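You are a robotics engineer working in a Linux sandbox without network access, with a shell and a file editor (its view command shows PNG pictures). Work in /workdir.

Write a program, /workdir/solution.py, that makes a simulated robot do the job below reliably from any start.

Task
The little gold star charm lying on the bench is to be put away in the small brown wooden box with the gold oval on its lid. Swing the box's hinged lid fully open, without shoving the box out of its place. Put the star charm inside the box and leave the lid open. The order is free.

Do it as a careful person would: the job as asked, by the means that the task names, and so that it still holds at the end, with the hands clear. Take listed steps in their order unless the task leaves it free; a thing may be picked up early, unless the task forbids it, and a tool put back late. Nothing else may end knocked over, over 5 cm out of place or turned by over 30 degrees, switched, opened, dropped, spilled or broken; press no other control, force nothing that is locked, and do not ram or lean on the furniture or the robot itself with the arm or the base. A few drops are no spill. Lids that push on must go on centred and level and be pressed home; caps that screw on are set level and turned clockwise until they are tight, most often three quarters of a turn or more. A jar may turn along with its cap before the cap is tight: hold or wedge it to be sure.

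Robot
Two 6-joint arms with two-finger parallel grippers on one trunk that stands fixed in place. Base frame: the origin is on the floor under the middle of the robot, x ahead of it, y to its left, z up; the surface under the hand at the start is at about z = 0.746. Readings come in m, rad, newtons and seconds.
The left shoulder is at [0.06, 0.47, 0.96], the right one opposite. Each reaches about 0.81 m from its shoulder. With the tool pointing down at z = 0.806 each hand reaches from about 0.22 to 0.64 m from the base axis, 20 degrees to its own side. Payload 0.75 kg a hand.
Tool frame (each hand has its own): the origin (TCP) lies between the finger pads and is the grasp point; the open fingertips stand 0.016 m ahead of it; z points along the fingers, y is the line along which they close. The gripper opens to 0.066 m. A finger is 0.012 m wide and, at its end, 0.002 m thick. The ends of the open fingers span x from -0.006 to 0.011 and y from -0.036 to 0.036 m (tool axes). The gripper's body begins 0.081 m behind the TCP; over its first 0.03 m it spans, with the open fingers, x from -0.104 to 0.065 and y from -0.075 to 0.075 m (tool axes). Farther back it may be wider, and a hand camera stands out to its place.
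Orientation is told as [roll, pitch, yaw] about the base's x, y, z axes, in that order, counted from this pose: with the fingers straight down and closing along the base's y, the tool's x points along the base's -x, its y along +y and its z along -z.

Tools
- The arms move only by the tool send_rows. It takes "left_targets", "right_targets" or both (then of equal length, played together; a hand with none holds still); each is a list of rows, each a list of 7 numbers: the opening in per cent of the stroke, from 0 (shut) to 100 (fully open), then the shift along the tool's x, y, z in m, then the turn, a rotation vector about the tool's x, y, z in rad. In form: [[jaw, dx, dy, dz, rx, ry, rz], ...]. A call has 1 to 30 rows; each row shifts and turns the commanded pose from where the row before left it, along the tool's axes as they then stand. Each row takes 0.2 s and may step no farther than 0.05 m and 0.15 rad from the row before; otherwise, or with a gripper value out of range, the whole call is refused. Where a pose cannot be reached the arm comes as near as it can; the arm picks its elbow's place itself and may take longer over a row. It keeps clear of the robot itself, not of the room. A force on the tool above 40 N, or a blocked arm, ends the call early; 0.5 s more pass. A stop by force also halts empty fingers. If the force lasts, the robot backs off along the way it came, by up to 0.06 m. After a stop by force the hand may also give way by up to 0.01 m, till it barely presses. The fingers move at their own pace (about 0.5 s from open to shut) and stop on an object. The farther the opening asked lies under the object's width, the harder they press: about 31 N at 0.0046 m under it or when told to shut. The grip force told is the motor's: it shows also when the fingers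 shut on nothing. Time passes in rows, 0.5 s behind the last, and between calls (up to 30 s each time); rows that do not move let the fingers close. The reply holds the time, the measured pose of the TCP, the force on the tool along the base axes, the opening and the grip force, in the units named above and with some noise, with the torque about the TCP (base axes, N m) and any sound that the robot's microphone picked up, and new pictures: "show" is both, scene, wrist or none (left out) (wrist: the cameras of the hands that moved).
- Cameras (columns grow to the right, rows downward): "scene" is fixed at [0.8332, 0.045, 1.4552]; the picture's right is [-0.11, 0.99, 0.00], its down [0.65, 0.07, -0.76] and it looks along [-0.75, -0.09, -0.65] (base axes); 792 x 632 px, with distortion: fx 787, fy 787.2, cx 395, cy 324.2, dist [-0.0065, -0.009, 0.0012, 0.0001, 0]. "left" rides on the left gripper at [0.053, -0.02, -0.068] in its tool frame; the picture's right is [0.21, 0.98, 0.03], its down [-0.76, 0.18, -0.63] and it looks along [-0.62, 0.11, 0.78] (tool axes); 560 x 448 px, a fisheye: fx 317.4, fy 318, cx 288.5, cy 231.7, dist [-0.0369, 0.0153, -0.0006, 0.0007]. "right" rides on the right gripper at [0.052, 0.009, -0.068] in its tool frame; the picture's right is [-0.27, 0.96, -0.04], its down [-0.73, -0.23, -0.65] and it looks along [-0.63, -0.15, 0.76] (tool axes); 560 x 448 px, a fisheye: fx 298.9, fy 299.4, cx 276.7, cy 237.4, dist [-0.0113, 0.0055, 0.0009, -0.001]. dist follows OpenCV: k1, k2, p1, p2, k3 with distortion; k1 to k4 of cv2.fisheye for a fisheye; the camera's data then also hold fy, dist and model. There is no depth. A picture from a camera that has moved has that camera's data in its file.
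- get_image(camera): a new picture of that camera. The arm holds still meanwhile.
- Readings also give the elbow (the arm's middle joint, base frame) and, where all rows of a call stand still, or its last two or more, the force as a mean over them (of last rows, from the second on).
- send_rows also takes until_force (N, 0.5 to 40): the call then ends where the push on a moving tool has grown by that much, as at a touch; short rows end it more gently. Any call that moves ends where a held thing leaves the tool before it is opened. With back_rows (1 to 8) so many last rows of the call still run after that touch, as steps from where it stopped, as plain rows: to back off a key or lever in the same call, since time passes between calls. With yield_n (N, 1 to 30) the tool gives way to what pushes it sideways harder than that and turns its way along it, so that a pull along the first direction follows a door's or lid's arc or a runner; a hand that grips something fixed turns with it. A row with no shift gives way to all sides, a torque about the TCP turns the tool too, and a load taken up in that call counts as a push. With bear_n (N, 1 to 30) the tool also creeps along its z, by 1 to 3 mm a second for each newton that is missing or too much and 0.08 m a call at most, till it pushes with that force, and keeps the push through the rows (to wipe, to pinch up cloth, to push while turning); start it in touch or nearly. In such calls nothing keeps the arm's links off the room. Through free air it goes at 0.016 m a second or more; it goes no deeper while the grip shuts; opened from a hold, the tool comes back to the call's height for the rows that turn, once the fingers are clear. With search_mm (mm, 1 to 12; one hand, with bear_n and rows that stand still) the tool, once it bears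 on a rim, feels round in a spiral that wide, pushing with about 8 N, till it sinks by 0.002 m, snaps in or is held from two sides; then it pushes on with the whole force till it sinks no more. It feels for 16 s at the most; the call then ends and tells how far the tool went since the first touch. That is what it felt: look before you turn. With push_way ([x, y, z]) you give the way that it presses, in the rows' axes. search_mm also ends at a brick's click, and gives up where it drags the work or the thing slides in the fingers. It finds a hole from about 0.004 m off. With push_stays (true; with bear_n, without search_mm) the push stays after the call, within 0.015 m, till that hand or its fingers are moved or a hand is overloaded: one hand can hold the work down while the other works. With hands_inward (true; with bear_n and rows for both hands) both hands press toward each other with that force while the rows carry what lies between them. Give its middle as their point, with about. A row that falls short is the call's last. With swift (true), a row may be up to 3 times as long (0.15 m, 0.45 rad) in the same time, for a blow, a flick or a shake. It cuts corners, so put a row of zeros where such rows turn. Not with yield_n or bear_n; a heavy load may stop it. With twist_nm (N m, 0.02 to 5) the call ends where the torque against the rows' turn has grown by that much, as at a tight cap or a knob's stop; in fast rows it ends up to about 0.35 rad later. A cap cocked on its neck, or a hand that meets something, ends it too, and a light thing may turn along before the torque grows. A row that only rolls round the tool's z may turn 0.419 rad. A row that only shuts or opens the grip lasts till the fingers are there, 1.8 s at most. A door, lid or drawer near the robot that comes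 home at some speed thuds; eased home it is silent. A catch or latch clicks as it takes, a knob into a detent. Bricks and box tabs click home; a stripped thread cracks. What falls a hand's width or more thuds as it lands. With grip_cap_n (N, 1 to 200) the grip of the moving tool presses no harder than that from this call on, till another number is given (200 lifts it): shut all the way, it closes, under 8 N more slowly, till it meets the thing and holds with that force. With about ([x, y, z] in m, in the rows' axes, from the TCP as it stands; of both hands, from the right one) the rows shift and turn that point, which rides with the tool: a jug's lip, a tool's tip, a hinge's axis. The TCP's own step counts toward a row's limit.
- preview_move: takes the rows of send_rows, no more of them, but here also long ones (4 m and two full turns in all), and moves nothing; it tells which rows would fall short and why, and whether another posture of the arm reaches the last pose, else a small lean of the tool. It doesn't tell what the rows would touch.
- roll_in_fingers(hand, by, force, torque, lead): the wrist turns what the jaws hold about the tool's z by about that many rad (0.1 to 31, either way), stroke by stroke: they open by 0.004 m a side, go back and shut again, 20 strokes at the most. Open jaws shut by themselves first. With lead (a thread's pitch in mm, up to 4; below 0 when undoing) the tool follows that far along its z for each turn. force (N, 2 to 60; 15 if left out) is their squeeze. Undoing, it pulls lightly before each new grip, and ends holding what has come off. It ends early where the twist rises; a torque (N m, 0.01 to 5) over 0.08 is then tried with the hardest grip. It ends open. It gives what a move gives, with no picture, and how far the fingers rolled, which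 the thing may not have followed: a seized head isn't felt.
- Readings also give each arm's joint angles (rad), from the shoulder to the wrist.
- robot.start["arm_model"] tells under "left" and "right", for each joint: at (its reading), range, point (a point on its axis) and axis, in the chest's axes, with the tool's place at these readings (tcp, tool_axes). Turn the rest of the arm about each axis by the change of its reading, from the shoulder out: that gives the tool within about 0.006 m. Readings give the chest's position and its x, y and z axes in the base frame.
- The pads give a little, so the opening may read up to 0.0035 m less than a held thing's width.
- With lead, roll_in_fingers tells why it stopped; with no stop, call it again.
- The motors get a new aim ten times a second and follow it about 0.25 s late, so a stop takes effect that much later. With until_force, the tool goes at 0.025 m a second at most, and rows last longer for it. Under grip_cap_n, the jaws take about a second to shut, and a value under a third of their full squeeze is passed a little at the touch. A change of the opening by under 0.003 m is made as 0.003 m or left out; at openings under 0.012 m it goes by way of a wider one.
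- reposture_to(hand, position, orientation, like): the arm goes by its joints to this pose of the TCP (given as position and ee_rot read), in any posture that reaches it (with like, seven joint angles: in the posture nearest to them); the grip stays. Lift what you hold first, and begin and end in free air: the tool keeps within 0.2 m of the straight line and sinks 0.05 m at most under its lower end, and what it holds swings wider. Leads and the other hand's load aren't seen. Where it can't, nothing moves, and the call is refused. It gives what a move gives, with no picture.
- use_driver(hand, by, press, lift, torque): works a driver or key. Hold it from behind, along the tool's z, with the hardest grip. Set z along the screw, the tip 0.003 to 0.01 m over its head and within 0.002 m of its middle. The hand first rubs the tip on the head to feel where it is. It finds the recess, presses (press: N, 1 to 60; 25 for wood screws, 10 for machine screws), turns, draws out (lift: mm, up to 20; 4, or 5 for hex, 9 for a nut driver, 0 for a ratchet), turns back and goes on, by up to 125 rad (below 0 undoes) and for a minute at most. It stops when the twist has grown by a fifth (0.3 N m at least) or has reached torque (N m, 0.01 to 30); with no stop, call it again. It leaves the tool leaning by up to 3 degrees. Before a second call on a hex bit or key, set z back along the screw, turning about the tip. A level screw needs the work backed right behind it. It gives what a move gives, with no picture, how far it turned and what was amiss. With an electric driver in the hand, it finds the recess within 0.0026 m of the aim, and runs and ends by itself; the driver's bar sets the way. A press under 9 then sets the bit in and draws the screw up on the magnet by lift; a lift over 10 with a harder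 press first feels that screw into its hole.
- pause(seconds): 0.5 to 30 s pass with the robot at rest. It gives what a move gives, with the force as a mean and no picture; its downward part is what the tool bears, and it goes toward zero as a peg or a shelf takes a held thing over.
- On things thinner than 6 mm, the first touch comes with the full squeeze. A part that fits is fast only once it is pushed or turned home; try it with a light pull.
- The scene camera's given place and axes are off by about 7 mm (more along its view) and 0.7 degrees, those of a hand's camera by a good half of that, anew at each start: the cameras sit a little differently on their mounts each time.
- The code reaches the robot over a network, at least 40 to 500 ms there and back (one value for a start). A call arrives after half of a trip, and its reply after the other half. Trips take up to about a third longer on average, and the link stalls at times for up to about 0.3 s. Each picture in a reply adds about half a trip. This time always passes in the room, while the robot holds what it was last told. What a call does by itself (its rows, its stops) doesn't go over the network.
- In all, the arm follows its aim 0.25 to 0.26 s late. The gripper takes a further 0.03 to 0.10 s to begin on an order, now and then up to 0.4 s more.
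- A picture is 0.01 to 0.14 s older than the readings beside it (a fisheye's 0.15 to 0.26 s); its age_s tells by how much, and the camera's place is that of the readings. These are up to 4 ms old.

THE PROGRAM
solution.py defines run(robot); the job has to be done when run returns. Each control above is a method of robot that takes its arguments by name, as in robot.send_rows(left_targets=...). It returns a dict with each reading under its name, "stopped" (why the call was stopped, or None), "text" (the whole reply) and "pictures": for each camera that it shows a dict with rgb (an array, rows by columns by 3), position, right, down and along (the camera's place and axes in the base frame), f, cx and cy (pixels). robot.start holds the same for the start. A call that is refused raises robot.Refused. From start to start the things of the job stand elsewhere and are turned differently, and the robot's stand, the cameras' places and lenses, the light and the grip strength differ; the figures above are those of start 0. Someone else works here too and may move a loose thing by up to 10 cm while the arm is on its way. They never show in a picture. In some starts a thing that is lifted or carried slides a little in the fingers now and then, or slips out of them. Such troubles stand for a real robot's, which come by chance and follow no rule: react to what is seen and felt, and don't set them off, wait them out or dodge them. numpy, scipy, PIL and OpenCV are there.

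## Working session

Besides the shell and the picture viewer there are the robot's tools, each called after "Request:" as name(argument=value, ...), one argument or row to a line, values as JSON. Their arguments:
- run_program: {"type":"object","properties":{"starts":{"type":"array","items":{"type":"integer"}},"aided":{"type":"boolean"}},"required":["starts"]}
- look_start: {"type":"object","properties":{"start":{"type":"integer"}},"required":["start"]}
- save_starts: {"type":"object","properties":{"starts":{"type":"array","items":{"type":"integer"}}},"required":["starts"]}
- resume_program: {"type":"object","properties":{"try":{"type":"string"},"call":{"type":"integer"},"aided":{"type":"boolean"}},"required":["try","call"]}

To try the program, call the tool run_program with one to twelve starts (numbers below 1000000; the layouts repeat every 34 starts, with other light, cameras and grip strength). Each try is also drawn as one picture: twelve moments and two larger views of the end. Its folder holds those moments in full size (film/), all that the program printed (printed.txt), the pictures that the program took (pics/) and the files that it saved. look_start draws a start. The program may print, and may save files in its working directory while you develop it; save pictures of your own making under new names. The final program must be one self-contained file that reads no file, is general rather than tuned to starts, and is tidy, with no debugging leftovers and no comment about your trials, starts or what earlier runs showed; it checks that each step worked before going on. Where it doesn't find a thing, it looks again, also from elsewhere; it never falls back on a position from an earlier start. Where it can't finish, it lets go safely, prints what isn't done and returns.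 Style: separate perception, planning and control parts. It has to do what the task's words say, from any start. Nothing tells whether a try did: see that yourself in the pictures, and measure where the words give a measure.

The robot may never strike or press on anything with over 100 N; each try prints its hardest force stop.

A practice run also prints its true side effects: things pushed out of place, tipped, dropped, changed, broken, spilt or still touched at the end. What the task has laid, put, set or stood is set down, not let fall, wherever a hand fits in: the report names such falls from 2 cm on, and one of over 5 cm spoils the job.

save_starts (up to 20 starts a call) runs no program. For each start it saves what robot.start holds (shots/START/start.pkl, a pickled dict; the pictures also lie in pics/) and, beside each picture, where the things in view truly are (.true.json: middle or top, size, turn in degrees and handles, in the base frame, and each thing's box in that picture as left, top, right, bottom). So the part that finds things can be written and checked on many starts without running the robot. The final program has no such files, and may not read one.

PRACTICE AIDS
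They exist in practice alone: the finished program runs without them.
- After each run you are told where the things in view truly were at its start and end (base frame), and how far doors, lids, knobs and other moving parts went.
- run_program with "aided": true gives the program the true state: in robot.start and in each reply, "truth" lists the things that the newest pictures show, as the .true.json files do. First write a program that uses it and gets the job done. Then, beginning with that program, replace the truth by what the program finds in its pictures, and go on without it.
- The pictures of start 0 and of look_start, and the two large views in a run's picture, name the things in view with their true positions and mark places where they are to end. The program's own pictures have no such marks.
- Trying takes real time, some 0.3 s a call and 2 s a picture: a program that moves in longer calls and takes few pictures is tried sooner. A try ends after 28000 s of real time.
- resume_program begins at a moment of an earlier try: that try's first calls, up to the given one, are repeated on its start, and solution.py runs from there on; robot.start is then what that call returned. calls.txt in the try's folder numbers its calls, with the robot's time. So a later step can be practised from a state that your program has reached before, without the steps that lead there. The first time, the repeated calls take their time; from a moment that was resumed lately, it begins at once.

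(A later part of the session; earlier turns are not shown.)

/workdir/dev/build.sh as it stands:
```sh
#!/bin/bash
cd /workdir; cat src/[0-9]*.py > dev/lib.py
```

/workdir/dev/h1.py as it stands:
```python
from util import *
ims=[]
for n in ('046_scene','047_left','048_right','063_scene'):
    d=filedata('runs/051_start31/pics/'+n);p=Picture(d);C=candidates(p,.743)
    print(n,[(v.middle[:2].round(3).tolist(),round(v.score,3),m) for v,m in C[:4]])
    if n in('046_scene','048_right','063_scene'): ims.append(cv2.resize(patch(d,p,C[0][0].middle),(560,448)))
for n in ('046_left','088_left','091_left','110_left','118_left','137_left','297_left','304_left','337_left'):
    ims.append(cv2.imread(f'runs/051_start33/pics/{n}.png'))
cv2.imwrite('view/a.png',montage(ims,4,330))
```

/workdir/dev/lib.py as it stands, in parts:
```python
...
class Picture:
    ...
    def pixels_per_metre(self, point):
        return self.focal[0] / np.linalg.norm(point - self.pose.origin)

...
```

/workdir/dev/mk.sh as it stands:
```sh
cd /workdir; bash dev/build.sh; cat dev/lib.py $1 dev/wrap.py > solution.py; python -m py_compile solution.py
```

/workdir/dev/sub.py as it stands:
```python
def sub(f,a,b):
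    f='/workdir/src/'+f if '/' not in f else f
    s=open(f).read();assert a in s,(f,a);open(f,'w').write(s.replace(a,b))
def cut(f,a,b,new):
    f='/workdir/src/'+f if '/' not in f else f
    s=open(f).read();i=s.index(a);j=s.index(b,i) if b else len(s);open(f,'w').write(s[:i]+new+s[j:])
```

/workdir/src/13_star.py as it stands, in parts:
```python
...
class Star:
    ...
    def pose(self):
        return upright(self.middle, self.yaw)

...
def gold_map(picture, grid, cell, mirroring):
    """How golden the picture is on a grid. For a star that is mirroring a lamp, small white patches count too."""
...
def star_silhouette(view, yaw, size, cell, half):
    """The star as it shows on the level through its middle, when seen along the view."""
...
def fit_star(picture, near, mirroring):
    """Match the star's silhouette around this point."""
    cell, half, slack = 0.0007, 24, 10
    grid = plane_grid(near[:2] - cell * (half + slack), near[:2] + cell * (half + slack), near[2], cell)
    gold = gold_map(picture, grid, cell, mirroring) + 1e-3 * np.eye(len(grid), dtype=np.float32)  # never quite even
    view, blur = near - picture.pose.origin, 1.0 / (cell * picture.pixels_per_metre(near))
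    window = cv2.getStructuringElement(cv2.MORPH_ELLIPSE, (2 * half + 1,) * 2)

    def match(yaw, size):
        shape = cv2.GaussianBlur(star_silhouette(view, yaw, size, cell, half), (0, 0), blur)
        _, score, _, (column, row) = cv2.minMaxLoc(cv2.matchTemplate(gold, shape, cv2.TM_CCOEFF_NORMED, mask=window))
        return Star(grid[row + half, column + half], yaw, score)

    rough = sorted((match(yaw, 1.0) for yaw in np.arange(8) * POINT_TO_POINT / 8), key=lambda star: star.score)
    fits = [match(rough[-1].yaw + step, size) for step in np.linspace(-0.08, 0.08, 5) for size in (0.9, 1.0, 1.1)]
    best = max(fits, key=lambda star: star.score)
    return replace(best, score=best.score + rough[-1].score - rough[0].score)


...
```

View /workdir/view/a.png

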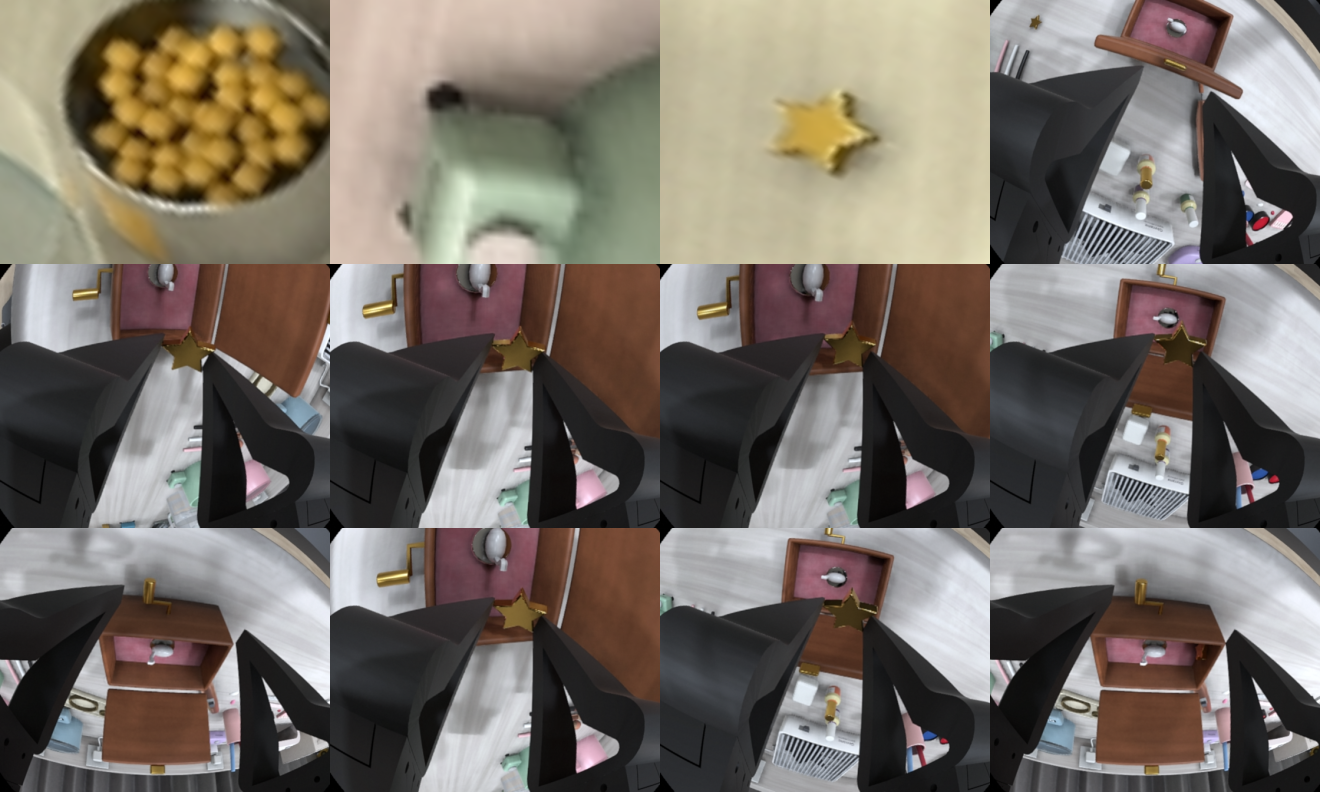

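```bash
cd /workdir && cat > dev/ed.py <<'E'
from sub import *
cut('13_star.py','''    gold = gold_map(picture, grid, cell, mirroring) + 1e-3''','''        return Star(grid[row''','''    gold = gold_map(picture, grid, cell, mirroring)
    view, blur = near - picture.pose.origin, 1.0 / (cell * picture.pixels_per_metre(near))
    window = cv2.getStructuringElement(cv2.MORPH_ELLIPSE, (2 * half + 1,) * 2).astype(np.float32)
    window /= window.sum()
    mean, mean_square = (cv2.matchTemplate(gold ** power, window, cv2.TM_CCORR) for power in (1, 2))
    contrast = np.sqrt(np.maximum(mean_square - mean ** 2, 0.08 ** 2))  # an even patch matches nothing

    def match(yaw, size):
        shape = cv2.GaussianBlur(star_silhouette(view, yaw, size, cell, half), (0, 0), blur)
        shape -= (window * shape).sum()
        shape *= window / np.sqrt((window * shape ** 2).sum() + 1e-6)
        _, score, _, (column, row) = cv2.minMaxLoc(cv2.matchTemplate(gold, shape, cv2.TM_CCORR) / contrast)
''')
E
cd dev && python ed.py && cd .. && bash dev/mk.sh && python dev/h1.py | head -1
```

```text
046_scene [([0.308, 0.043], 1.159, False), ([0.308, 0.043], 1.159, True), ([0.549, 0.237], 0.774, True), ([0.589, 0.162], 0.769, True)]
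```

Request:
run_program(
  starts=[33,25],
  aided=true,
)

```text
start 33: the program ran to its end; ended at 546 s after 248 calls; force stops 0; side effects: none; picture: runs/052_start33/film.png
truly, at the start (base frame, m): music box lid middle [0.33, 0.248, 0.824], turned to 15.7 degrees (shut 0.0, open 100.0); star charm middle [0.408, 0.026, 0.747], turned 2.0 degrees; music box middle [0.328, 0.248, 0.775], turned -79.0 degrees; nail drill switch middle [0.457, 0.38, 0.774], slid to 0.0 (shut 0.0, open 0.008); nail drill bit middle [0.384, 0.323, 0.756], turned to 0.0 degrees (shut 0.0, open 360.0); music box crank middle [0.27, 0.219, 0.774], turned to 0.5 degrees (shut 0.0, open 360.0); nail drill middle [0.454, 0.378, 0.757], turned -142.0 degrees; gel brush middle [0.544, 0.48, 0.824], turned -90.0 degrees; nail polish cap middle [0.531, 0.311, 0.799], turned -38.0 degrees; gel brush middle [0.544, 0.507, 0.824], turned -90.0 degrees; loose nail tip middle [0.454, 0.44, 0.747], turned 38.0 degrees; brush washer key middle [0.471, -0.122, 0.772], slid to -0.0 (shut 0.0, open 0.002); nail polish cap middle [0.569, 0.419, 0.799], turned -114.0 degrees; loose nail tip middle [0.492, 0.464, 0.747], turned -70.0 degrees; nail polish bottle middle [0.531, 0.311, 0.768], turned -38.0 degrees; gel brush pot middle [0.544, 0.494, 0.787], turned -90.0 degrees
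truly, at the end (base frame, m): music box lid middle [0.384, 0.256, 0.85], turned to 99.7 degrees (shut 0.0, open 100.0); star charm middle [0.31, 0.24, 0.777], turned 44.0 degrees; music box middle [0.331, 0.246, 0.775], turned -79.0 degrees; bag sealer arm middle [0.392, -0.514, 0.811], turned to -0.0 degrees (shut 0.0, open 18.0); packing board middle [0.313, -0.513, 0.794], turned -89.0 degrees; gel brush middle [0.544, 0.48, 0.824], turned -90.0 degrees; gel brush middle [0.544, 0.507, 0.824], turned -90.0 degrees; nail drill switch middle [0.457, 0.38, 0.774], slid to 0.0 (shut 0.0, open 0.008); bag sealer middle [0.392, -0.532, 0.77], turned -90.0 degrees; nail drill middle [0.454, 0.378, 0.757], turned -142.0 degrees; loose nail tip middle [0.454, 0.44, 0.747], turned 38.0 degrees; nail drill bit middle [0.384, 0.323, 0.756], turned to 0.0 degrees (shut 0.0, open 360.0); nail polish cap middle [0.569, 0.419, 0.799], turned -114.0 degrees; nail polish cap middle [0.531, 0.311, 0.799], turned -38.0 degrees; gel brush pot middle [0.544, 0.494, 0.787], turned -90.0 degrees; loose nail tip middle [0.492, 0.464, 0.747], turned -70.0 degrees
truly, parts that move: music box lid turns from 0 (shut) to 100 (open) degrees: 15.7 at the start, 15.4 to 99.7 on the way, 99.7 at the end; nail drill switch slides from 0 (shut) to 8 (open) mm: 0 at the start, 0 to 0 on the way, 0 at the end; nail drill bit turns from 0 (shut) to 360 (open) degrees: 0 at the start, 0 to 0 on the way, 0 at the end; music box crank turns from 0 (shut) to 360 (open) degrees: 0.5 at the start, 0.5 to 0.7 on the way, 0.7 at the end; brush washer key slides from 0 (shut) to 2 (open) mm: -0 at the start, -0 to -0 on the way, -0 at the end; bag sealer arm turns from 0 (shut) to 18 (open) degrees: -0 at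 the start, -0 to -0 on the way, -0 at the end; music box swan turns from 0 (shut) to 360 (open) degrees: 0 at the start, -0.2 to 7.1 on the way, 7.1 at the end; brush washer mat turns from 0 (shut) to 360 (open) degrees: -0 at the start, -0 to -0 on the way, -0 at the end
Setback: the star is not in sight.
Setback: the box is not in sight.
Setback: the star has slipped out.
Setback: the box is not in sight.
Setback: the box is nowhere to be seen.
Setback: the box is nowhere to be seen.
Setback: the box is nowhere to be seen.
Not done: the lid is not fully open and the star is not in the box.

start 25: the program ran to its end; ended at 484 s after 247 calls; force stops 0; side effects: none; picture: runs/052_start25/film.png
truly, at the start (base frame, m): music box lid middle [0.415, 0.096, 0.812], turned to -0.0 degrees (shut 0.0, open 100.0); star charm middle [0.371, -0.12, 0.748], turned 132.0 degrees; music box middle [0.414, 0.096, 0.776], turned 83.0 degrees; music box crank middle [0.478, 0.106, 0.774], turned to 0.5 degrees (shut 0.0, open 360.0); nail drill switch middle [0.542, 0.228, 0.774], slid to 0.0 (shut 0.0, open 0.008); nail drill middle [0.544, 0.225, 0.757], turned -65.0 degrees; nail polish cap middle [0.645, 0.183, 0.8], turned -62.0 degrees; nail polish cap middle [0.642, 0.261, 0.8], turned -46.0 degrees
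truly, at the end (base frame, m): music box lid middle [0.362, 0.099, 0.85], turned to 98.7 degrees (shut 0.0, open 100.0); star charm middle [0.405, 0.07, 0.776], turned -101.0 degrees; music box middle [0.415, 0.096, 0.776], turned 86.0 degrees; bag sealer arm middle [0.503, -0.645, 0.811], turned to -0.0 degrees (shut 0.0, open 18.0); packing board middle [0.425, -0.643, 0.756], turned -90.0 degrees; water jug middle [0.636, -0.401, 0.807], turned -110.0 degrees; nail drill middle [0.544, 0.225, 0.757], turned -65.0 degrees; bag sealer middle [0.503, -0.663, 0.77], turned -90.0 degrees; brush washer key middle [0.585, -0.253, 0.772], slid to -0.0 (shut 0.0, open 0.002); tin of wax middle [0.688, -0.478, 0.762], turned -90.0 degrees; music box swan middle [0.415, 0.096, 0.779], turned to 0.2 degrees (shut 0.0, open 360.0); music box crank middle [0.478, 0.109, 0.774], turned to 1.1 degrees (shut 0.0, open 360.0); brush washer middle [0.639, -0.253, 0.783], turned -90.0 degrees; nail polish cap middle [0.645, 0.183, 0.8], turned -62.0 degrees; tin of wax middle [0.688, -0.553, 0.762], turned -90.0 degrees
truly, parts that move: music box lid turns from 0 (shut) to 100 (open) degrees: -0 at the start, -0 to 98.8 on the way, 98.7 at the end; music box crank turns from 0 (shut) to 360 (open) degrees: 0.5 at the start, -3.5 to 1.1 on the way, 1.1 at the end; nail drill switch slides from 0 (shut) to 8 (open) mm: 0 at the start, 0 to 0 on the way, 0 at the end; bag sealer arm turns from 0 (shut) to 18 (open) degrees: -0 at the start, -0 to -0 on the way, -0 at the end; brush washer key slides from 0 (shut) to 2 (open) mm: -0 at the start, -0 to -0 on the way, -0 at the end; brush washer mat turns from 0 (shut) to 360 (open) degrees: -0 at the start, -0 to -0 on the way, -0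 at the end; nail drill bit turns from 0 (shut) to 360 (open) degrees: 0 at the start, 0 to 0 on the way, 0 at the end; ultrasonic cleaner key slides from 0 (shut) to 2 (open) mm: -0 at the start, -0 to -0 on the way, -0 at the end
Setback: the fingers have missed the star.
The lid is open and the star lies in the box.
```

```bash
cd /workdir && sed -n '/^def edge_strength\|^def box_edge_strength\|^def wood/,$p' src/12_box.py | head -5; grep -n "^def \|^[A-Z_, ]* = " src/12_box.py | cut -c1-110; grep -e sight -e '!!' runs/052_start33/out.txt | sed -E 's/ +/ /g; s/ box.*//' | cut -c1-90
```

```text
def box_edge_strength(picture, box):
    """How to tell the box's edges: wood against the rest, gold lines on wood, the tab's rim."""
    green = np.ascontiguousarray(picture.rgb[..., 1:].mean(2))
    line = max(2.0, 0.0015 * picture.pixels_per_metre(box.lid.origin))

4:BODY = np.array([-0.0425, -0.06, 0.0]), np.array([0.0425, 0.06, 0.062])
5:HINGE = np.array([-0.0425, 0.0, 0.064])
6:LID = np.array([0.0, -0.0602, -0.002]), np.array([0.0853, 0.0602, 0.0083])
7:TAB = np.array([0.085, -0.007, 0.0]), np.array([0.095, 0.007, 0.004])
8:WALL, FLOOR = 0.005, 0.03
9:FIGURE = np.array([-0.013, -0.015, FLOOR]), np.array([0.013, 0.015, 0.057])  # stands in the box's middle
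10:OVAL = np.array([0.0225, 0.036])
11:DOT = np.array([0.0062, 0.0066])
12:ROUNDING = {"body": 0.0006, "lid": 0.0033, "tab": 0.001}
13:FULLY_OPEN = np.radians(100)
50:def outline_edges(block, eye, rounding, spacing, kind):
71:def inlay_edges(lid, radii, count, kind):
80:def box_edges(picture, box):
97:def box_edge_strength(picture, box):
114:def fit_box(picture, guess, spread):
141:def wood_map(picture, shrink):
149:def slide_onto_wood(picture, wood, shrink, box, slack):
170:def best_box(picture, guesses, slack, spread, tries):
179:def brass_evidence(picture, box):
193:def right_way_round(picture, box, spread, trust=0.0):
202:def slit_depth(picture, box):
212:def box_spread(tilt, lid=0.25):
217:def upright(origin, yaw):
221:def on_bench(point):
225:def find_box(picture, spread, yaws, angles):
237:def discover_box(picture):
247:def refind_box(picture, box, spread):
 sight 7 left 0.9 [ 16.1 -13.9 -0.6] [-1.1 0.4 -1.7] lid 15.9
 sight 13 left 0.83 [ 1.9 0.7 -1.9] [-0.1 0.4 0.1] lid 16.5
 sight 15 left 0.81 [-0.4 -0.3 0.1] [-0.2 0.1 -0.4] lid 16.6
 sight 21 left 0.84 [ 0.6 0.7 -0.4] [-0.1 0. 0.6] lid 57.8
 sight 27 left 0.89 [ 0.5 -0.8 -0.2] [-0.2 -0. -0. ] lid 57.6
 sight 29 left 0.88 [ 0.4 -0.3 0.3] [-0.1 0. 0. ] lid 57.6
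 sight 37 left 0.9 [ 0.9 0.2 -0.6] [-0.2 0.2 -0.6] lid 100.0
 !! Setback 48 the star is not in sight
 sight 72 left 0.74 [ 1.7 -0.2 1.3] [ 0.2 -0.1 -1.2] lid 99.8
 !! Setback 74 the
 !! 76 stopped in row 8 (left hand): the held thing left the tool; [] None
 !! Setback 76 the left hand was stopped: stopped in row 8 (left hand): the held thing lef
 sight 81 left 0.58 [21.4 -6.6 -6.3] [ 0.1 0.2 -1.2] lid -3.5
 !! Setback 86 the star has slipped out
 !! Setback 89 the
 !! Setback 94 the
 !! Setback 96 the
 !! Setback 102 the
 !! Setback 104 the
 !! Setback 108 the
 !! Setback 112 the
 !! Setback 116 the
 !! Setback 122 the
 !! Setback 134 the
 !! Setback 141 the
 !! Setback 147 the
 !! Setback 149 the
 !! Setback 155 the
 !! Setback 157 the
 !! Setback 161 the
 !! Setback 165 the
 !! Setback 169 the
 !! Setback 175 the
 !! Setback 187 the
 !! Setback 194 the
 !! Setback 200 the
 !! Setback 202 the
 !! Setback 208 the
 !! Setback 210 the
 !! Setback 214 the
 !! Setback 218 the
 !! Setback 222 the
 !! Setback 228 the
 !! Setback 240 the
 !! Setback 247 the
```

```bash
cd /workdir; wc -l src/*; cat src/12_box.py
```

```text
  106 src/00_head.py
  179 src/10_picture.py
   60 src/11_fingers.py
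  257 src/12_box.py
  111 src/13_star.py
   46 src/14_track.py
  129 src/20_kin.py
  289 src/21_plan.py
  140 src/22_starplan.py
  218 src/30_arm.py
  436 src/40_job.py
 1971 total
# ---- the box. Its frame stands on the bench under its middle, with x toward the tab.
#      The lid's frame lies in the hinge.

BODY = np.array([-0.0425, -0.06, 0.0]), np.array([0.0425, 0.06, 0.062])
HINGE = np.array([-0.0425, 0.0, 0.064])
LID = np.array([0.0, -0.0602, -0.002]), np.array([0.0853, 0.0602, 0.0083])
TAB = np.array([0.085, -0.007, 0.0]), np.array([0.095, 0.007, 0.004])
WALL, FLOOR = 0.005, 0.03
FIGURE = np.array([-0.013, -0.015, FLOOR]), np.array([0.013, 0.015, 0.057])  # stands in the box's middle
OVAL = np.array([0.0225, 0.036])
DOT = np.array([0.0062, 0.0066])
ROUNDING = {"body": 0.0006, "lid": 0.0033, "tab": 0.001}
FULLY_OPEN = np.radians(100)


@dataclass(frozen=True)
class Box:
    pose: Pose
    angle: float  # of the lid
    score: float = 0.0  # share of the model's edges that the picture bore out

    @property
    def front(self):
        return self.pose.axes[:, 0]

    @property
    def side(self):
        return self.pose.axes[:, 1]

    @property
    def lid(self):
        return self.pose @ Pose(HINGE, turn([0, -self.angle, 0]))

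    @property
    def tab(self):
        return self.lid.to_world((TAB[0] + TAB[1]) / 2)

    @property
    def yaw(self):
        return np.arctan2(self.front[1], self.front[0])

    def blocks(self):
        lid = self.lid
        return {"body": Block(self.pose, *BODY), "lid": Block(lid, *LID), "tab": Block(lid, *TAB)}

    def nudged(self, step):
        return Box(self.pose.nudged(step), self.angle + step[6])


def outline_edges(block, eye, rounding, spacing, kind):
    """Points on the outline of a cuboid with rounded edges."""
    low, high = block.low + rounding, block.high - rounding
    local_eye = block.pose.to_local(eye)
    facing = np.array([local_eye < low, local_eye > high])
    parts = []
    for k, a, b in itertools.product(range(3), (0, 1), (0, 1)):
        i, j = (k + 1) % 3, (k + 2) % 3
        if facing[a, i] == facing[b, j]:
            continue
        count = max(1, int((high[k] - low[k]) / spacing))
        points = np.empty((count, 3))
        points[:, i], points[:, j] = (low, high)[a][i], (low, high)[b][j]
        points[:, k] = low[k] + (high[k] - low[k]) * (np.arange(count) + 0.5) / count
        outward = unit(np.cross(np.eye(3)[k], points[0] - local_eye))
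        outward *= np.sign(outward @ (points[0] - (low + high) / 2))
        parts.append(Edges.of(block.pose.to_world(points + rounding * outward), block.pose.axes[:, k],
                              block.pose.axes @ outward, kind))
    return Edges.join(parts)


def inlay_edges(lid, radii, count, kind):
    """Points on a gold ellipse in the middle of the lid's top."""
    t = np.arange(count) * 2 * np.pi / count
    outward = np.column_stack([radii[0] * np.cos(t), radii[1] * np.sin(t), 0 * t])
    along = np.column_stack([-radii[0] * np.sin(t), radii[1] * np.cos(t), 0 * t])
    middle = [(LID[0][0] + LID[1][0]) / 2, 0, LID[1][2]]
    return Edges.of(lid.to_world(outward + middle), unit(along) @ lid.axes.T, unit(outward) @ lid.axes.T, kind)


def box_edges(picture, box):
    """The edges of the box that this picture should show."""
    eye, blocks, lid = picture.pose.origin, box.blocks(), box.lid
    parts = []
    for name, block in blocks.items():
        edges = outline_edges(block, eye, ROUNDING[name], 0.002 if name == "tab" else 0.004, name)
        beside = edges.points + 0.002 * edges.outward
        keep = np.ones(len(beside), bool)
        for other in blocks.keys() - {name}:
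            keep &= blocks[other].entry(eye, beside) > (1.02 if name == "tab" else 1e3)
        parts.append(edges[keep])
    if unit(lid.to_local(eye) - LID[1] * [0.5, 0, 1])[2] > 0.25:
        parts += [inlay_edges(lid, OVAL, 48, "oval"), inlay_edges(lid, DOT, 12, "dot")]
    edges = Edges.join(parts)
    return edges[picture.shows(picture.project(edges.points))]


def box_edge_strength(picture, box):
    """How to tell the box's edges: wood against the rest, gold lines on wood, the tab's rim."""
    green = np.ascontiguousarray(picture.rgb[..., 1:].mean(2))
    line = max(2.0, 0.0015 * picture.pixels_per_metre(box.lid.origin))

    def strength_of(across, kinds):
        contrast = np.linalg.norm(across(picture.rgb, 1) - across(picture.rgb, -1), axis=-1)
        sharp = np.sqrt(contrast / 0.05)
        wood = np.clip((across(picture.red, -2.5) - across(picture.red, 2.5)) / 0.08, 0, 1)
        oval = (across(green, 0) - np.maximum(across(green, -line), across(green, line))) / 0.03
        dot = (across(green, -1) - across(green, 1)) / 0.04
        kinds = kinds[:, None]
        return np.select([kinds == "oval", kinds == "dot", kinds == "tab"], [oval, dot, sharp], wood * sharp)

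    return strength_of


def fit_box(picture, guess, spread):
    """Pull a guess of the box onto the picture's edges."""
    state = np.zeros(7)
    strength_of = box_edge_strength(picture, guess)
    close_up = picture.pixels_per_metre(guess.tab) > 2800
    for reach in (26, 18) * int(close_up) + (12, 8, 5, 3, 2.5):
        box = guess.nudged(state)
        edges = box_edges(picture, box)
        if len(edges.points) < 25:
            return replace(guess, score=0.0)
        found, normals, _, strength = seek_edges(picture, edges, strength_of, reach)
        on_body = (edges.kinds == "body")[:, None]
        local = np.where(on_body, box.pose.to_local(edges.points), box.lid.to_local(edges.points))

        def misses_of(step):
            moved = guess.nudged(step)
            points = np.where(on_body, moved.pose.to_world(local), moved.lid.to_world(local))
            return ((picture.project(points) - found) * normals).sum(1)

        weights = np.clip(strength, 0, 1)
        state = robust_fit(misses_of, weights, state, spread, 0.45 * reach)
    expected = len(weights) + 10 - 0.7 * sample(picture.glare, picture.project(edges.points)).sum()
    score = (weights * np.exp(-0.5 * (misses_of(state) / 1.2) ** 2)).sum() / expected
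    box = guess.nudged(state)
    return replace(box, score=float(score + min(0.0, box.angle + 0.03)))


def wood_map(picture, shrink):
    """A small map: +1 on wood, -1 on other things, about 0 where the robot or glare may hide the box."""
    wood = np.clip((picture.red - 0.11) / 0.05, -1, 1)
    wood[picture.glare > 0.5] = -0.1
    wood[((picture.light < 0.33) & (wood < 0.5)) | (picture.hidden > 0.5)] = 0
    return cv2.resize(wood, None, fx=1 / shrink, fy=1 / shrink, interpolation=cv2.INTER_AREA)


def slide_onto_wood(picture, wood, shrink, box, slack):
    """Move a guess across the view, by up to slack (m), to where its silhouette covers most wood."""
    middle = box.pose.to_world([0, 0, 0.05])
    room = int(min(slack * picture.pixels_per_metre(middle), 150) / shrink) + 1
    shape = np.zeros((wood.shape[0] + 2 * room, wood.shape[1] + 2 * room), np.uint8)
    for name in ("body", "lid"):
        outline = picture.outline_of(box.blocks()[name]) / shrink + room - 0.4
        cv2.fillConvexPoly(shape, (16 * outline).astype(np.int32), 1, shift=4)
    x, y, w, h = cv2.boundingRect(shape)
    if w == 0:
        return -np.inf, box
    window = np.pad(wood, 2 * room)[y:y + h + 2 * room, x:x + w + 2 * room]
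    cover = cv2.matchTemplate(window, shape[y:y + h, x:x + w].astype(np.float32), cv2.TM_CCORR)
    _, best, _, place = cv2.minMaxLoc(cover)
    pixel = picture.project(middle) + (np.array(place) - room) * shrink
    moved = picture.pose.origin + picture.ray(pixel) * np.linalg.norm(middle - picture.pose.origin)
    if abs(moved[2] - middle[2]) > 0.01 and picture.ray(pixel)[2] < -0.6:
        moved = picture.on_level(pixel, middle[2])
    return best, replace(box, pose=box.pose.shifted(moved - middle))


def best_box(picture, guesses, slack, spread, tries):
    """The best fit from the first guess and from those whose silhouettes suit the picture most."""
    shrink = 4 if picture.fisheye else 2
    wood = wood_map(picture, shrink)
    slid = sorted((slide_onto_wood(picture, wood, shrink, g, slack) for g in guesses), key=lambda s: -s[0])
    fits = [fit_box(picture, box, spread) for box in guesses[:1] + [box for _, box in slid[:tries]]]
    return max(fits, key=lambda box: box.score, default=None)


def brass_evidence(picture, box):
    """How clearly the tab and the crank's knob stand out where this guess has them; below zero if they are missing."""
    blocks = box.blocks()
    evidence = 0.0
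    for frame, middle in ((box.lid, [0.0915, 0, 0.003]), (box.pose, [0.066, 0.019, 0.03])):
        points = frame.to_world(np.array(middle) + np.outer([-0.016, 0.016, -0.003, 0, 0.003], [0, 1, 0]))
        pixels = picture.project(points)
        covered = min(blocks[name].entry(picture.pose.origin, points[3]) for name in ("body", "lid")) < 1
        if picture.shows(pixels).all() and not covered:
            gold = sample(picture.yellow - picture.red, pixels)
            evidence += np.clip(gold[2:].max() - gold[:2].min() - 0.13, -0.1, 0.2)
    return evidence


def right_way_round(picture, box, spread, trust=0.0):
    """A shut box has the same outline from both sides: choose the side that has the tab."""
    if box.angle > 0.35:
        return box
    turned = fit_box(picture, Box(box.pose @ upright(np.zeros(3), np.pi), 0.0), spread)
    gain = turned.score + brass_evidence(picture, turned) - box.score - brass_evidence(picture, box)
    return turned if gain > trust else box


def slit_depth(picture, box):
    """How much darker than its banks (0 to 1) the seam is between the lid and the box's front."""
    seam = np.stack(np.meshgrid(BODY[1][0], np.linspace(-0.052, 0.052, 27), np.linspace(0.054, 0.076, 45)), -1)[:, 0]
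    pixels = picture.project(box.pose.to_world(seam))
    light = cv2.blur(sample(picture.rgb, pixels)[..., 0], (5, 1)) + 0.02
    banks = np.minimum(np.maximum.accumulate(light, 1), np.maximum.accumulate(light[:, ::-1], 1)[:, ::-1])
    depths = 1 - (light / banks).min(1)[picture.shows(pixels).all(1)]
    return float(np.median(depths)) if len(depths) else 0.0


def box_spread(tilt, lid=0.25):
    """How far off a guess may be, given the doubt (rad) about the camera's tilt and the lid's angle."""
    return np.array([0.03, 0.03, 0.015, tilt, tilt, 0.2, lid])


def upright(origin, yaw):
    return Pose(np.asarray(origin, float), turn(yaw * UP))


def on_bench(point):
    return bool((point[:2] > BENCH_LOW).all() and (point[:2] < BENCH_HIGH).all())


def find_box(picture, spread, yaws, angles):
    """Search the whole picture for the box, near one of these yaws and with its lid near one of these angles."""
    mask = cv2.morphologyEx((picture.red > 0.12).astype(np.uint8), cv2.MORPH_OPEN, np.ones((5, 5), np.uint8))
    _, _, stats, middles = cv2.connectedComponentsWithStats(mask)
    guesses = []
    for area, pixel in zip(stats[1:, cv2.CC_STAT_AREA], middles[1:]):
        middle = picture.on_level(pixel, BENCH_Z + 0.04)
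        if on_bench(middle) and area > 0.003 * picture.pixels_per_metre(middle) ** 2:
            guesses += [Box(upright(middle - 0.04 * UP, yaw), angle) for yaw in yaws for angle in angles]
    return best_box(picture, guesses, 0.04, spread, 16)


def discover_box(picture):
    """Find the box with nothing known of it."""
    spread = box_spread(0.07 if picture.fisheye else 0.01)
    for angles in ((0.03, 0.25), (0.6, 1.1, FULLY_OPEN)):
        box = find_box(picture, spread, np.radians(np.arange(0, 360, 12)), angles)
        if box and box.score > 0.4:
            return right_way_round(picture, box, spread)
    return None


def refind_box(picture, box, spread):
    """Look for the box where it last was, else in the whole picture."""
    guesses = [box.nudged(np.array([0, 0, rise, 0, 0, yaw, 0]))
               for yaw in (0, -0.08, 0.08) for rise in (0, -0.012, 0.012)]
    seen = best_box(picture, guesses, 0.05, spread, 4)
    enough = 0.52 - 0.4 * picture.glare.mean()
    if seen.score < enough:
        seen = find_box(picture, spread, box.yaw + np.linspace(-1.2, 1.2, 13), [box.angle])
    return seen if seen and seen.score >= enough else None
```

```bash
cd /workdir; cat src/14_track.py; cat dev/util.py; cat dev/t3.py; cat dev/v.py; cat dev/sum.sh
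```

```text
# ---- keeping track

ZERO_SPREAD = [0.025, 0.015, 0.015, 0.07, 0.04, 0.04]  # how far each joint may stand from its reading


class BoxTracker:
    """A Kalman filter over the box's place and the joints' true zeros, fed by the hand cameras."""

    def __init__(self, models):
        self.models, self.box, self.calibrated = models, None, set()
        self.covariance = np.diag(np.r_[ZERO_SPREAD, ZERO_SPREAD, 0, 0, 0.01, 0] ** 2)

    def restart(self, seen):
        """Begin from a sighting from afar."""
        place = level(seen.pose.origin) + (self.box or seen).pose.origin * UP
        self.box = replace(seen, pose=upright(place, seen.yaw))
        self.covariance += np.diag(np.r_[np.zeros(12), 0.012, 0.012, 0, 0.015] ** 2)

    def update(self, hand, joints, seen):
        model, first = self.models[hand], 6 * HANDS.index(hand)
        middle = Pose(seen.pose.to_local(seen.lid.to_world(LID[1] * [0.5, 0, 1])), np.eye(3))
        in_hand = model.pose_at(joints).inverse() @ seen.pose @ middle
        place, drift = self.box.pose, [0.002, 0.002, 0.0005, 0.015]
        allowed = 1.0 if hand in self.calibrated else 4.0
        if (np.linalg.norm(level(seen.pose.origin - place.origin)) > 0.012 * allowed
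                or seen.front @ self.box.front < np.cos(0.08 * allowed)):
            place, drift = upright(level(seen.pose.origin) + place.origin * UP, seen.yaw), [0.1, 0.1, 0.0005, 0.5]
        self.covariance += np.diag(np.r_[np.full(12, 0.0015), drift] ** 2)
        whitening = np.linalg.inv(np.linalg.cholesky(self.covariance))

        def place_after(step):
            return place.nudged(np.r_[step[12:15], 0, 0, step[15]])

        def misses(step):
            by_hand, by_box = model.pose_at(joints + step[first:first + 6]) @ in_hand, place_after(step) @ middle
            return np.r_[whitening @ step, (by_hand.origin - by_box.origin) / 0.0004,
                         rotvec_of(by_hand.axes @ by_box.axes.T) / 0.01]

        fit = least_squares(misses, np.zeros(16), method="lm")
        self.covariance = np.linalg.inv(fit.jac.T @ fit.jac)
        for each, change in zip(HANDS, fit.x[:12].reshape(2, 6)):
            self.models[each].zeros += change
        self.box = replace(seen, pose=place_after(fit.x))
        self.calibrated.add(hand)


import sys,pickle,json,time,glob;sys.path.insert(0,'/workdir/dev')
import lib;from lib import *
from montage import *
from cam0 import load,truth
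from exp_base import things
np.set_printoptions(suppress=True,linewidth=200,precision=2)
def tbox(T):
    b=T['music box'];l=T['music box lid'];ax=np.array(l['axis']);f=np.cross(UP,ax)
    y1=np.arctan2(f[1],f[0]);y2=np.radians(b['yaw']-90);y=np.angle(np.exp(1j*y1)+np.exp(1j*y2))
    return Box(upright([b['centre'][0],b['centre'][1],b['centre'][2]-0.031],y),np.radians(l['now']))
def cmp(b,t):
    return f"d {(b.pose.origin-t.pose.origin)*1e3} rot {np.degrees(rotvec_of(b.pose.axes@t.pose.axes.T))} lid {np.degrees(b.angle):.1f}/{np.degrees(t.angle):.1f} sc {b.score:.2f}"
def draw(pic,rgb,edges,z=2,half=None,mid=None):
    im=cv2.resize(np.ascontiguousarray(rgb[...,::-1]),None,fx=z,fy=z,interpolation=cv2.INTER_CUBIC)
    uv=pic.project(edges.points if hasattr(edges,'points') else edges)
    for u in uv: cv2.circle(im,tuple(((u+.5)*z-.5).round().astype(int)),1,(0,255,0),-1)
    if half:
        m=(((uv.min(0)+uv.max(0))/2 if mid is None else mid)*z).astype(int);im=cv2.copyMakeBorder(im,half,half,half,half,0)[m[1]:m[1]+2*half,m[0]:m[0]+2*half]
    return im
def toolpose(r,h):
    return Pose(np.array(r[h+'_position']),Rotation.from_euler('xyz',r[h+'_ee_rot']).as_matrix()@np.diag([-1.,1,-1]))
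def mount(r,h):
    p=Picture(r['pictures'][h]);tp=toolpose(r,h);g=tp.inverse()@p.pose
    m,sc=fit_camera_mount(p.seen_from(g),r[h+'_width']);return m,sc,g
def handpic(r,h,m):
    p=Picture(r['pictures'][h]);p.hidden=finger_mask(p.seen_from(m),r[h+'_width']);p.pose=toolpose(r,h)@m;return p
def filedata(f):
    j=json.load(open(f+'.json'));j['rgb']=cv2.imread(f+'.png')[...,::-1].copy();return j
def candidates(p,z,*a):
    stars=[];o=lib.fit_star
    def spy(*b):
        v=o(*b);stars.append((v,b[2]));return v
    lib.fit_star=spy;lib.find_star(p,z,0,*a);lib.fit_star=o
    return sorted(stars,key=lambda v:-v[0].score)
def patch(data,p,m,r=.04,c=.0004): return np.ascontiguousarray(sample(data['rgb'],p.project(plane_grid(m[:2]-r,m[:2]+r,m[2],c)))[...,::-1])
from util import *
def pics(d):
    D=pickle.load(open(d+'/log.pkl','rb'))
    T=things(D['start'])
    for i,e in enumerate(D['log']):
        T={**T,**things(e['r'])};e['T']=T
        if 'cam' in e:
            p=Picture(e['r']['pictures'][e['h']]);p.hidden=e['hidden'].astype(np.float32);p.pose=Pose(*e['cam']);yield i+1,e,p
if __name__=='__main__':
  ims=[]
  for d in sys.argv[1:]:
    for i,e,p in pics(d):
        t=tbox(e['T']);lib.CLEAR_SCORE=0.1;f=refind_box(p,t,box_spread(0.07,0.04));print(d,i,cmp(f,t),p.red.dtype)
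        ims.append(draw(p,e['r']['pictures'][e['h']]['rgb'],box_edges(p,f),1))
  cv2.imwrite('view/a.png',montage(ims[:8],4,350))
# usage: v.py run:call ...
from util import *
ims=[]
for a in sys.argv[1:]:
    d,i=a.split(':');D=pickle.load(open(glob.glob('runs/'+d.replace('_','_start'))[0]+'/log.pkl','rb'))
    for k in i.split(','):
        for p in D['log'][int(k)-1]['r']['pictures'].values(): ims.append(np.ascontiguousarray(p['rgb'][...,::-1]))
n=min(4,len(ims));cv2.imwrite('view/a.png',montage(ims,n,min(560,1400//n)))
for d in "$@"; do echo "== $d $(grep -c . $d/out.txt) lines; $(grep -c plan_unlatch $d/out.txt) unlatch; $(grep -c plan_stroke $d/out.txt) strokes; $(grep -c plan_grip $d/out.txt) grips; $(grep -c plan_relay $d/out.txt) relays; maxtilt $(grep -o ' t[0-9]* star' $d/out.txt | sort -V | tail -1)"; grep -e '!!' -e Error $d/out.txt | cut -c1-140; grep -o 'lid [0-9.]* box .* star .*' $d/out.txt | tail -1 | sed 's/.* lid/lid/'; done
```

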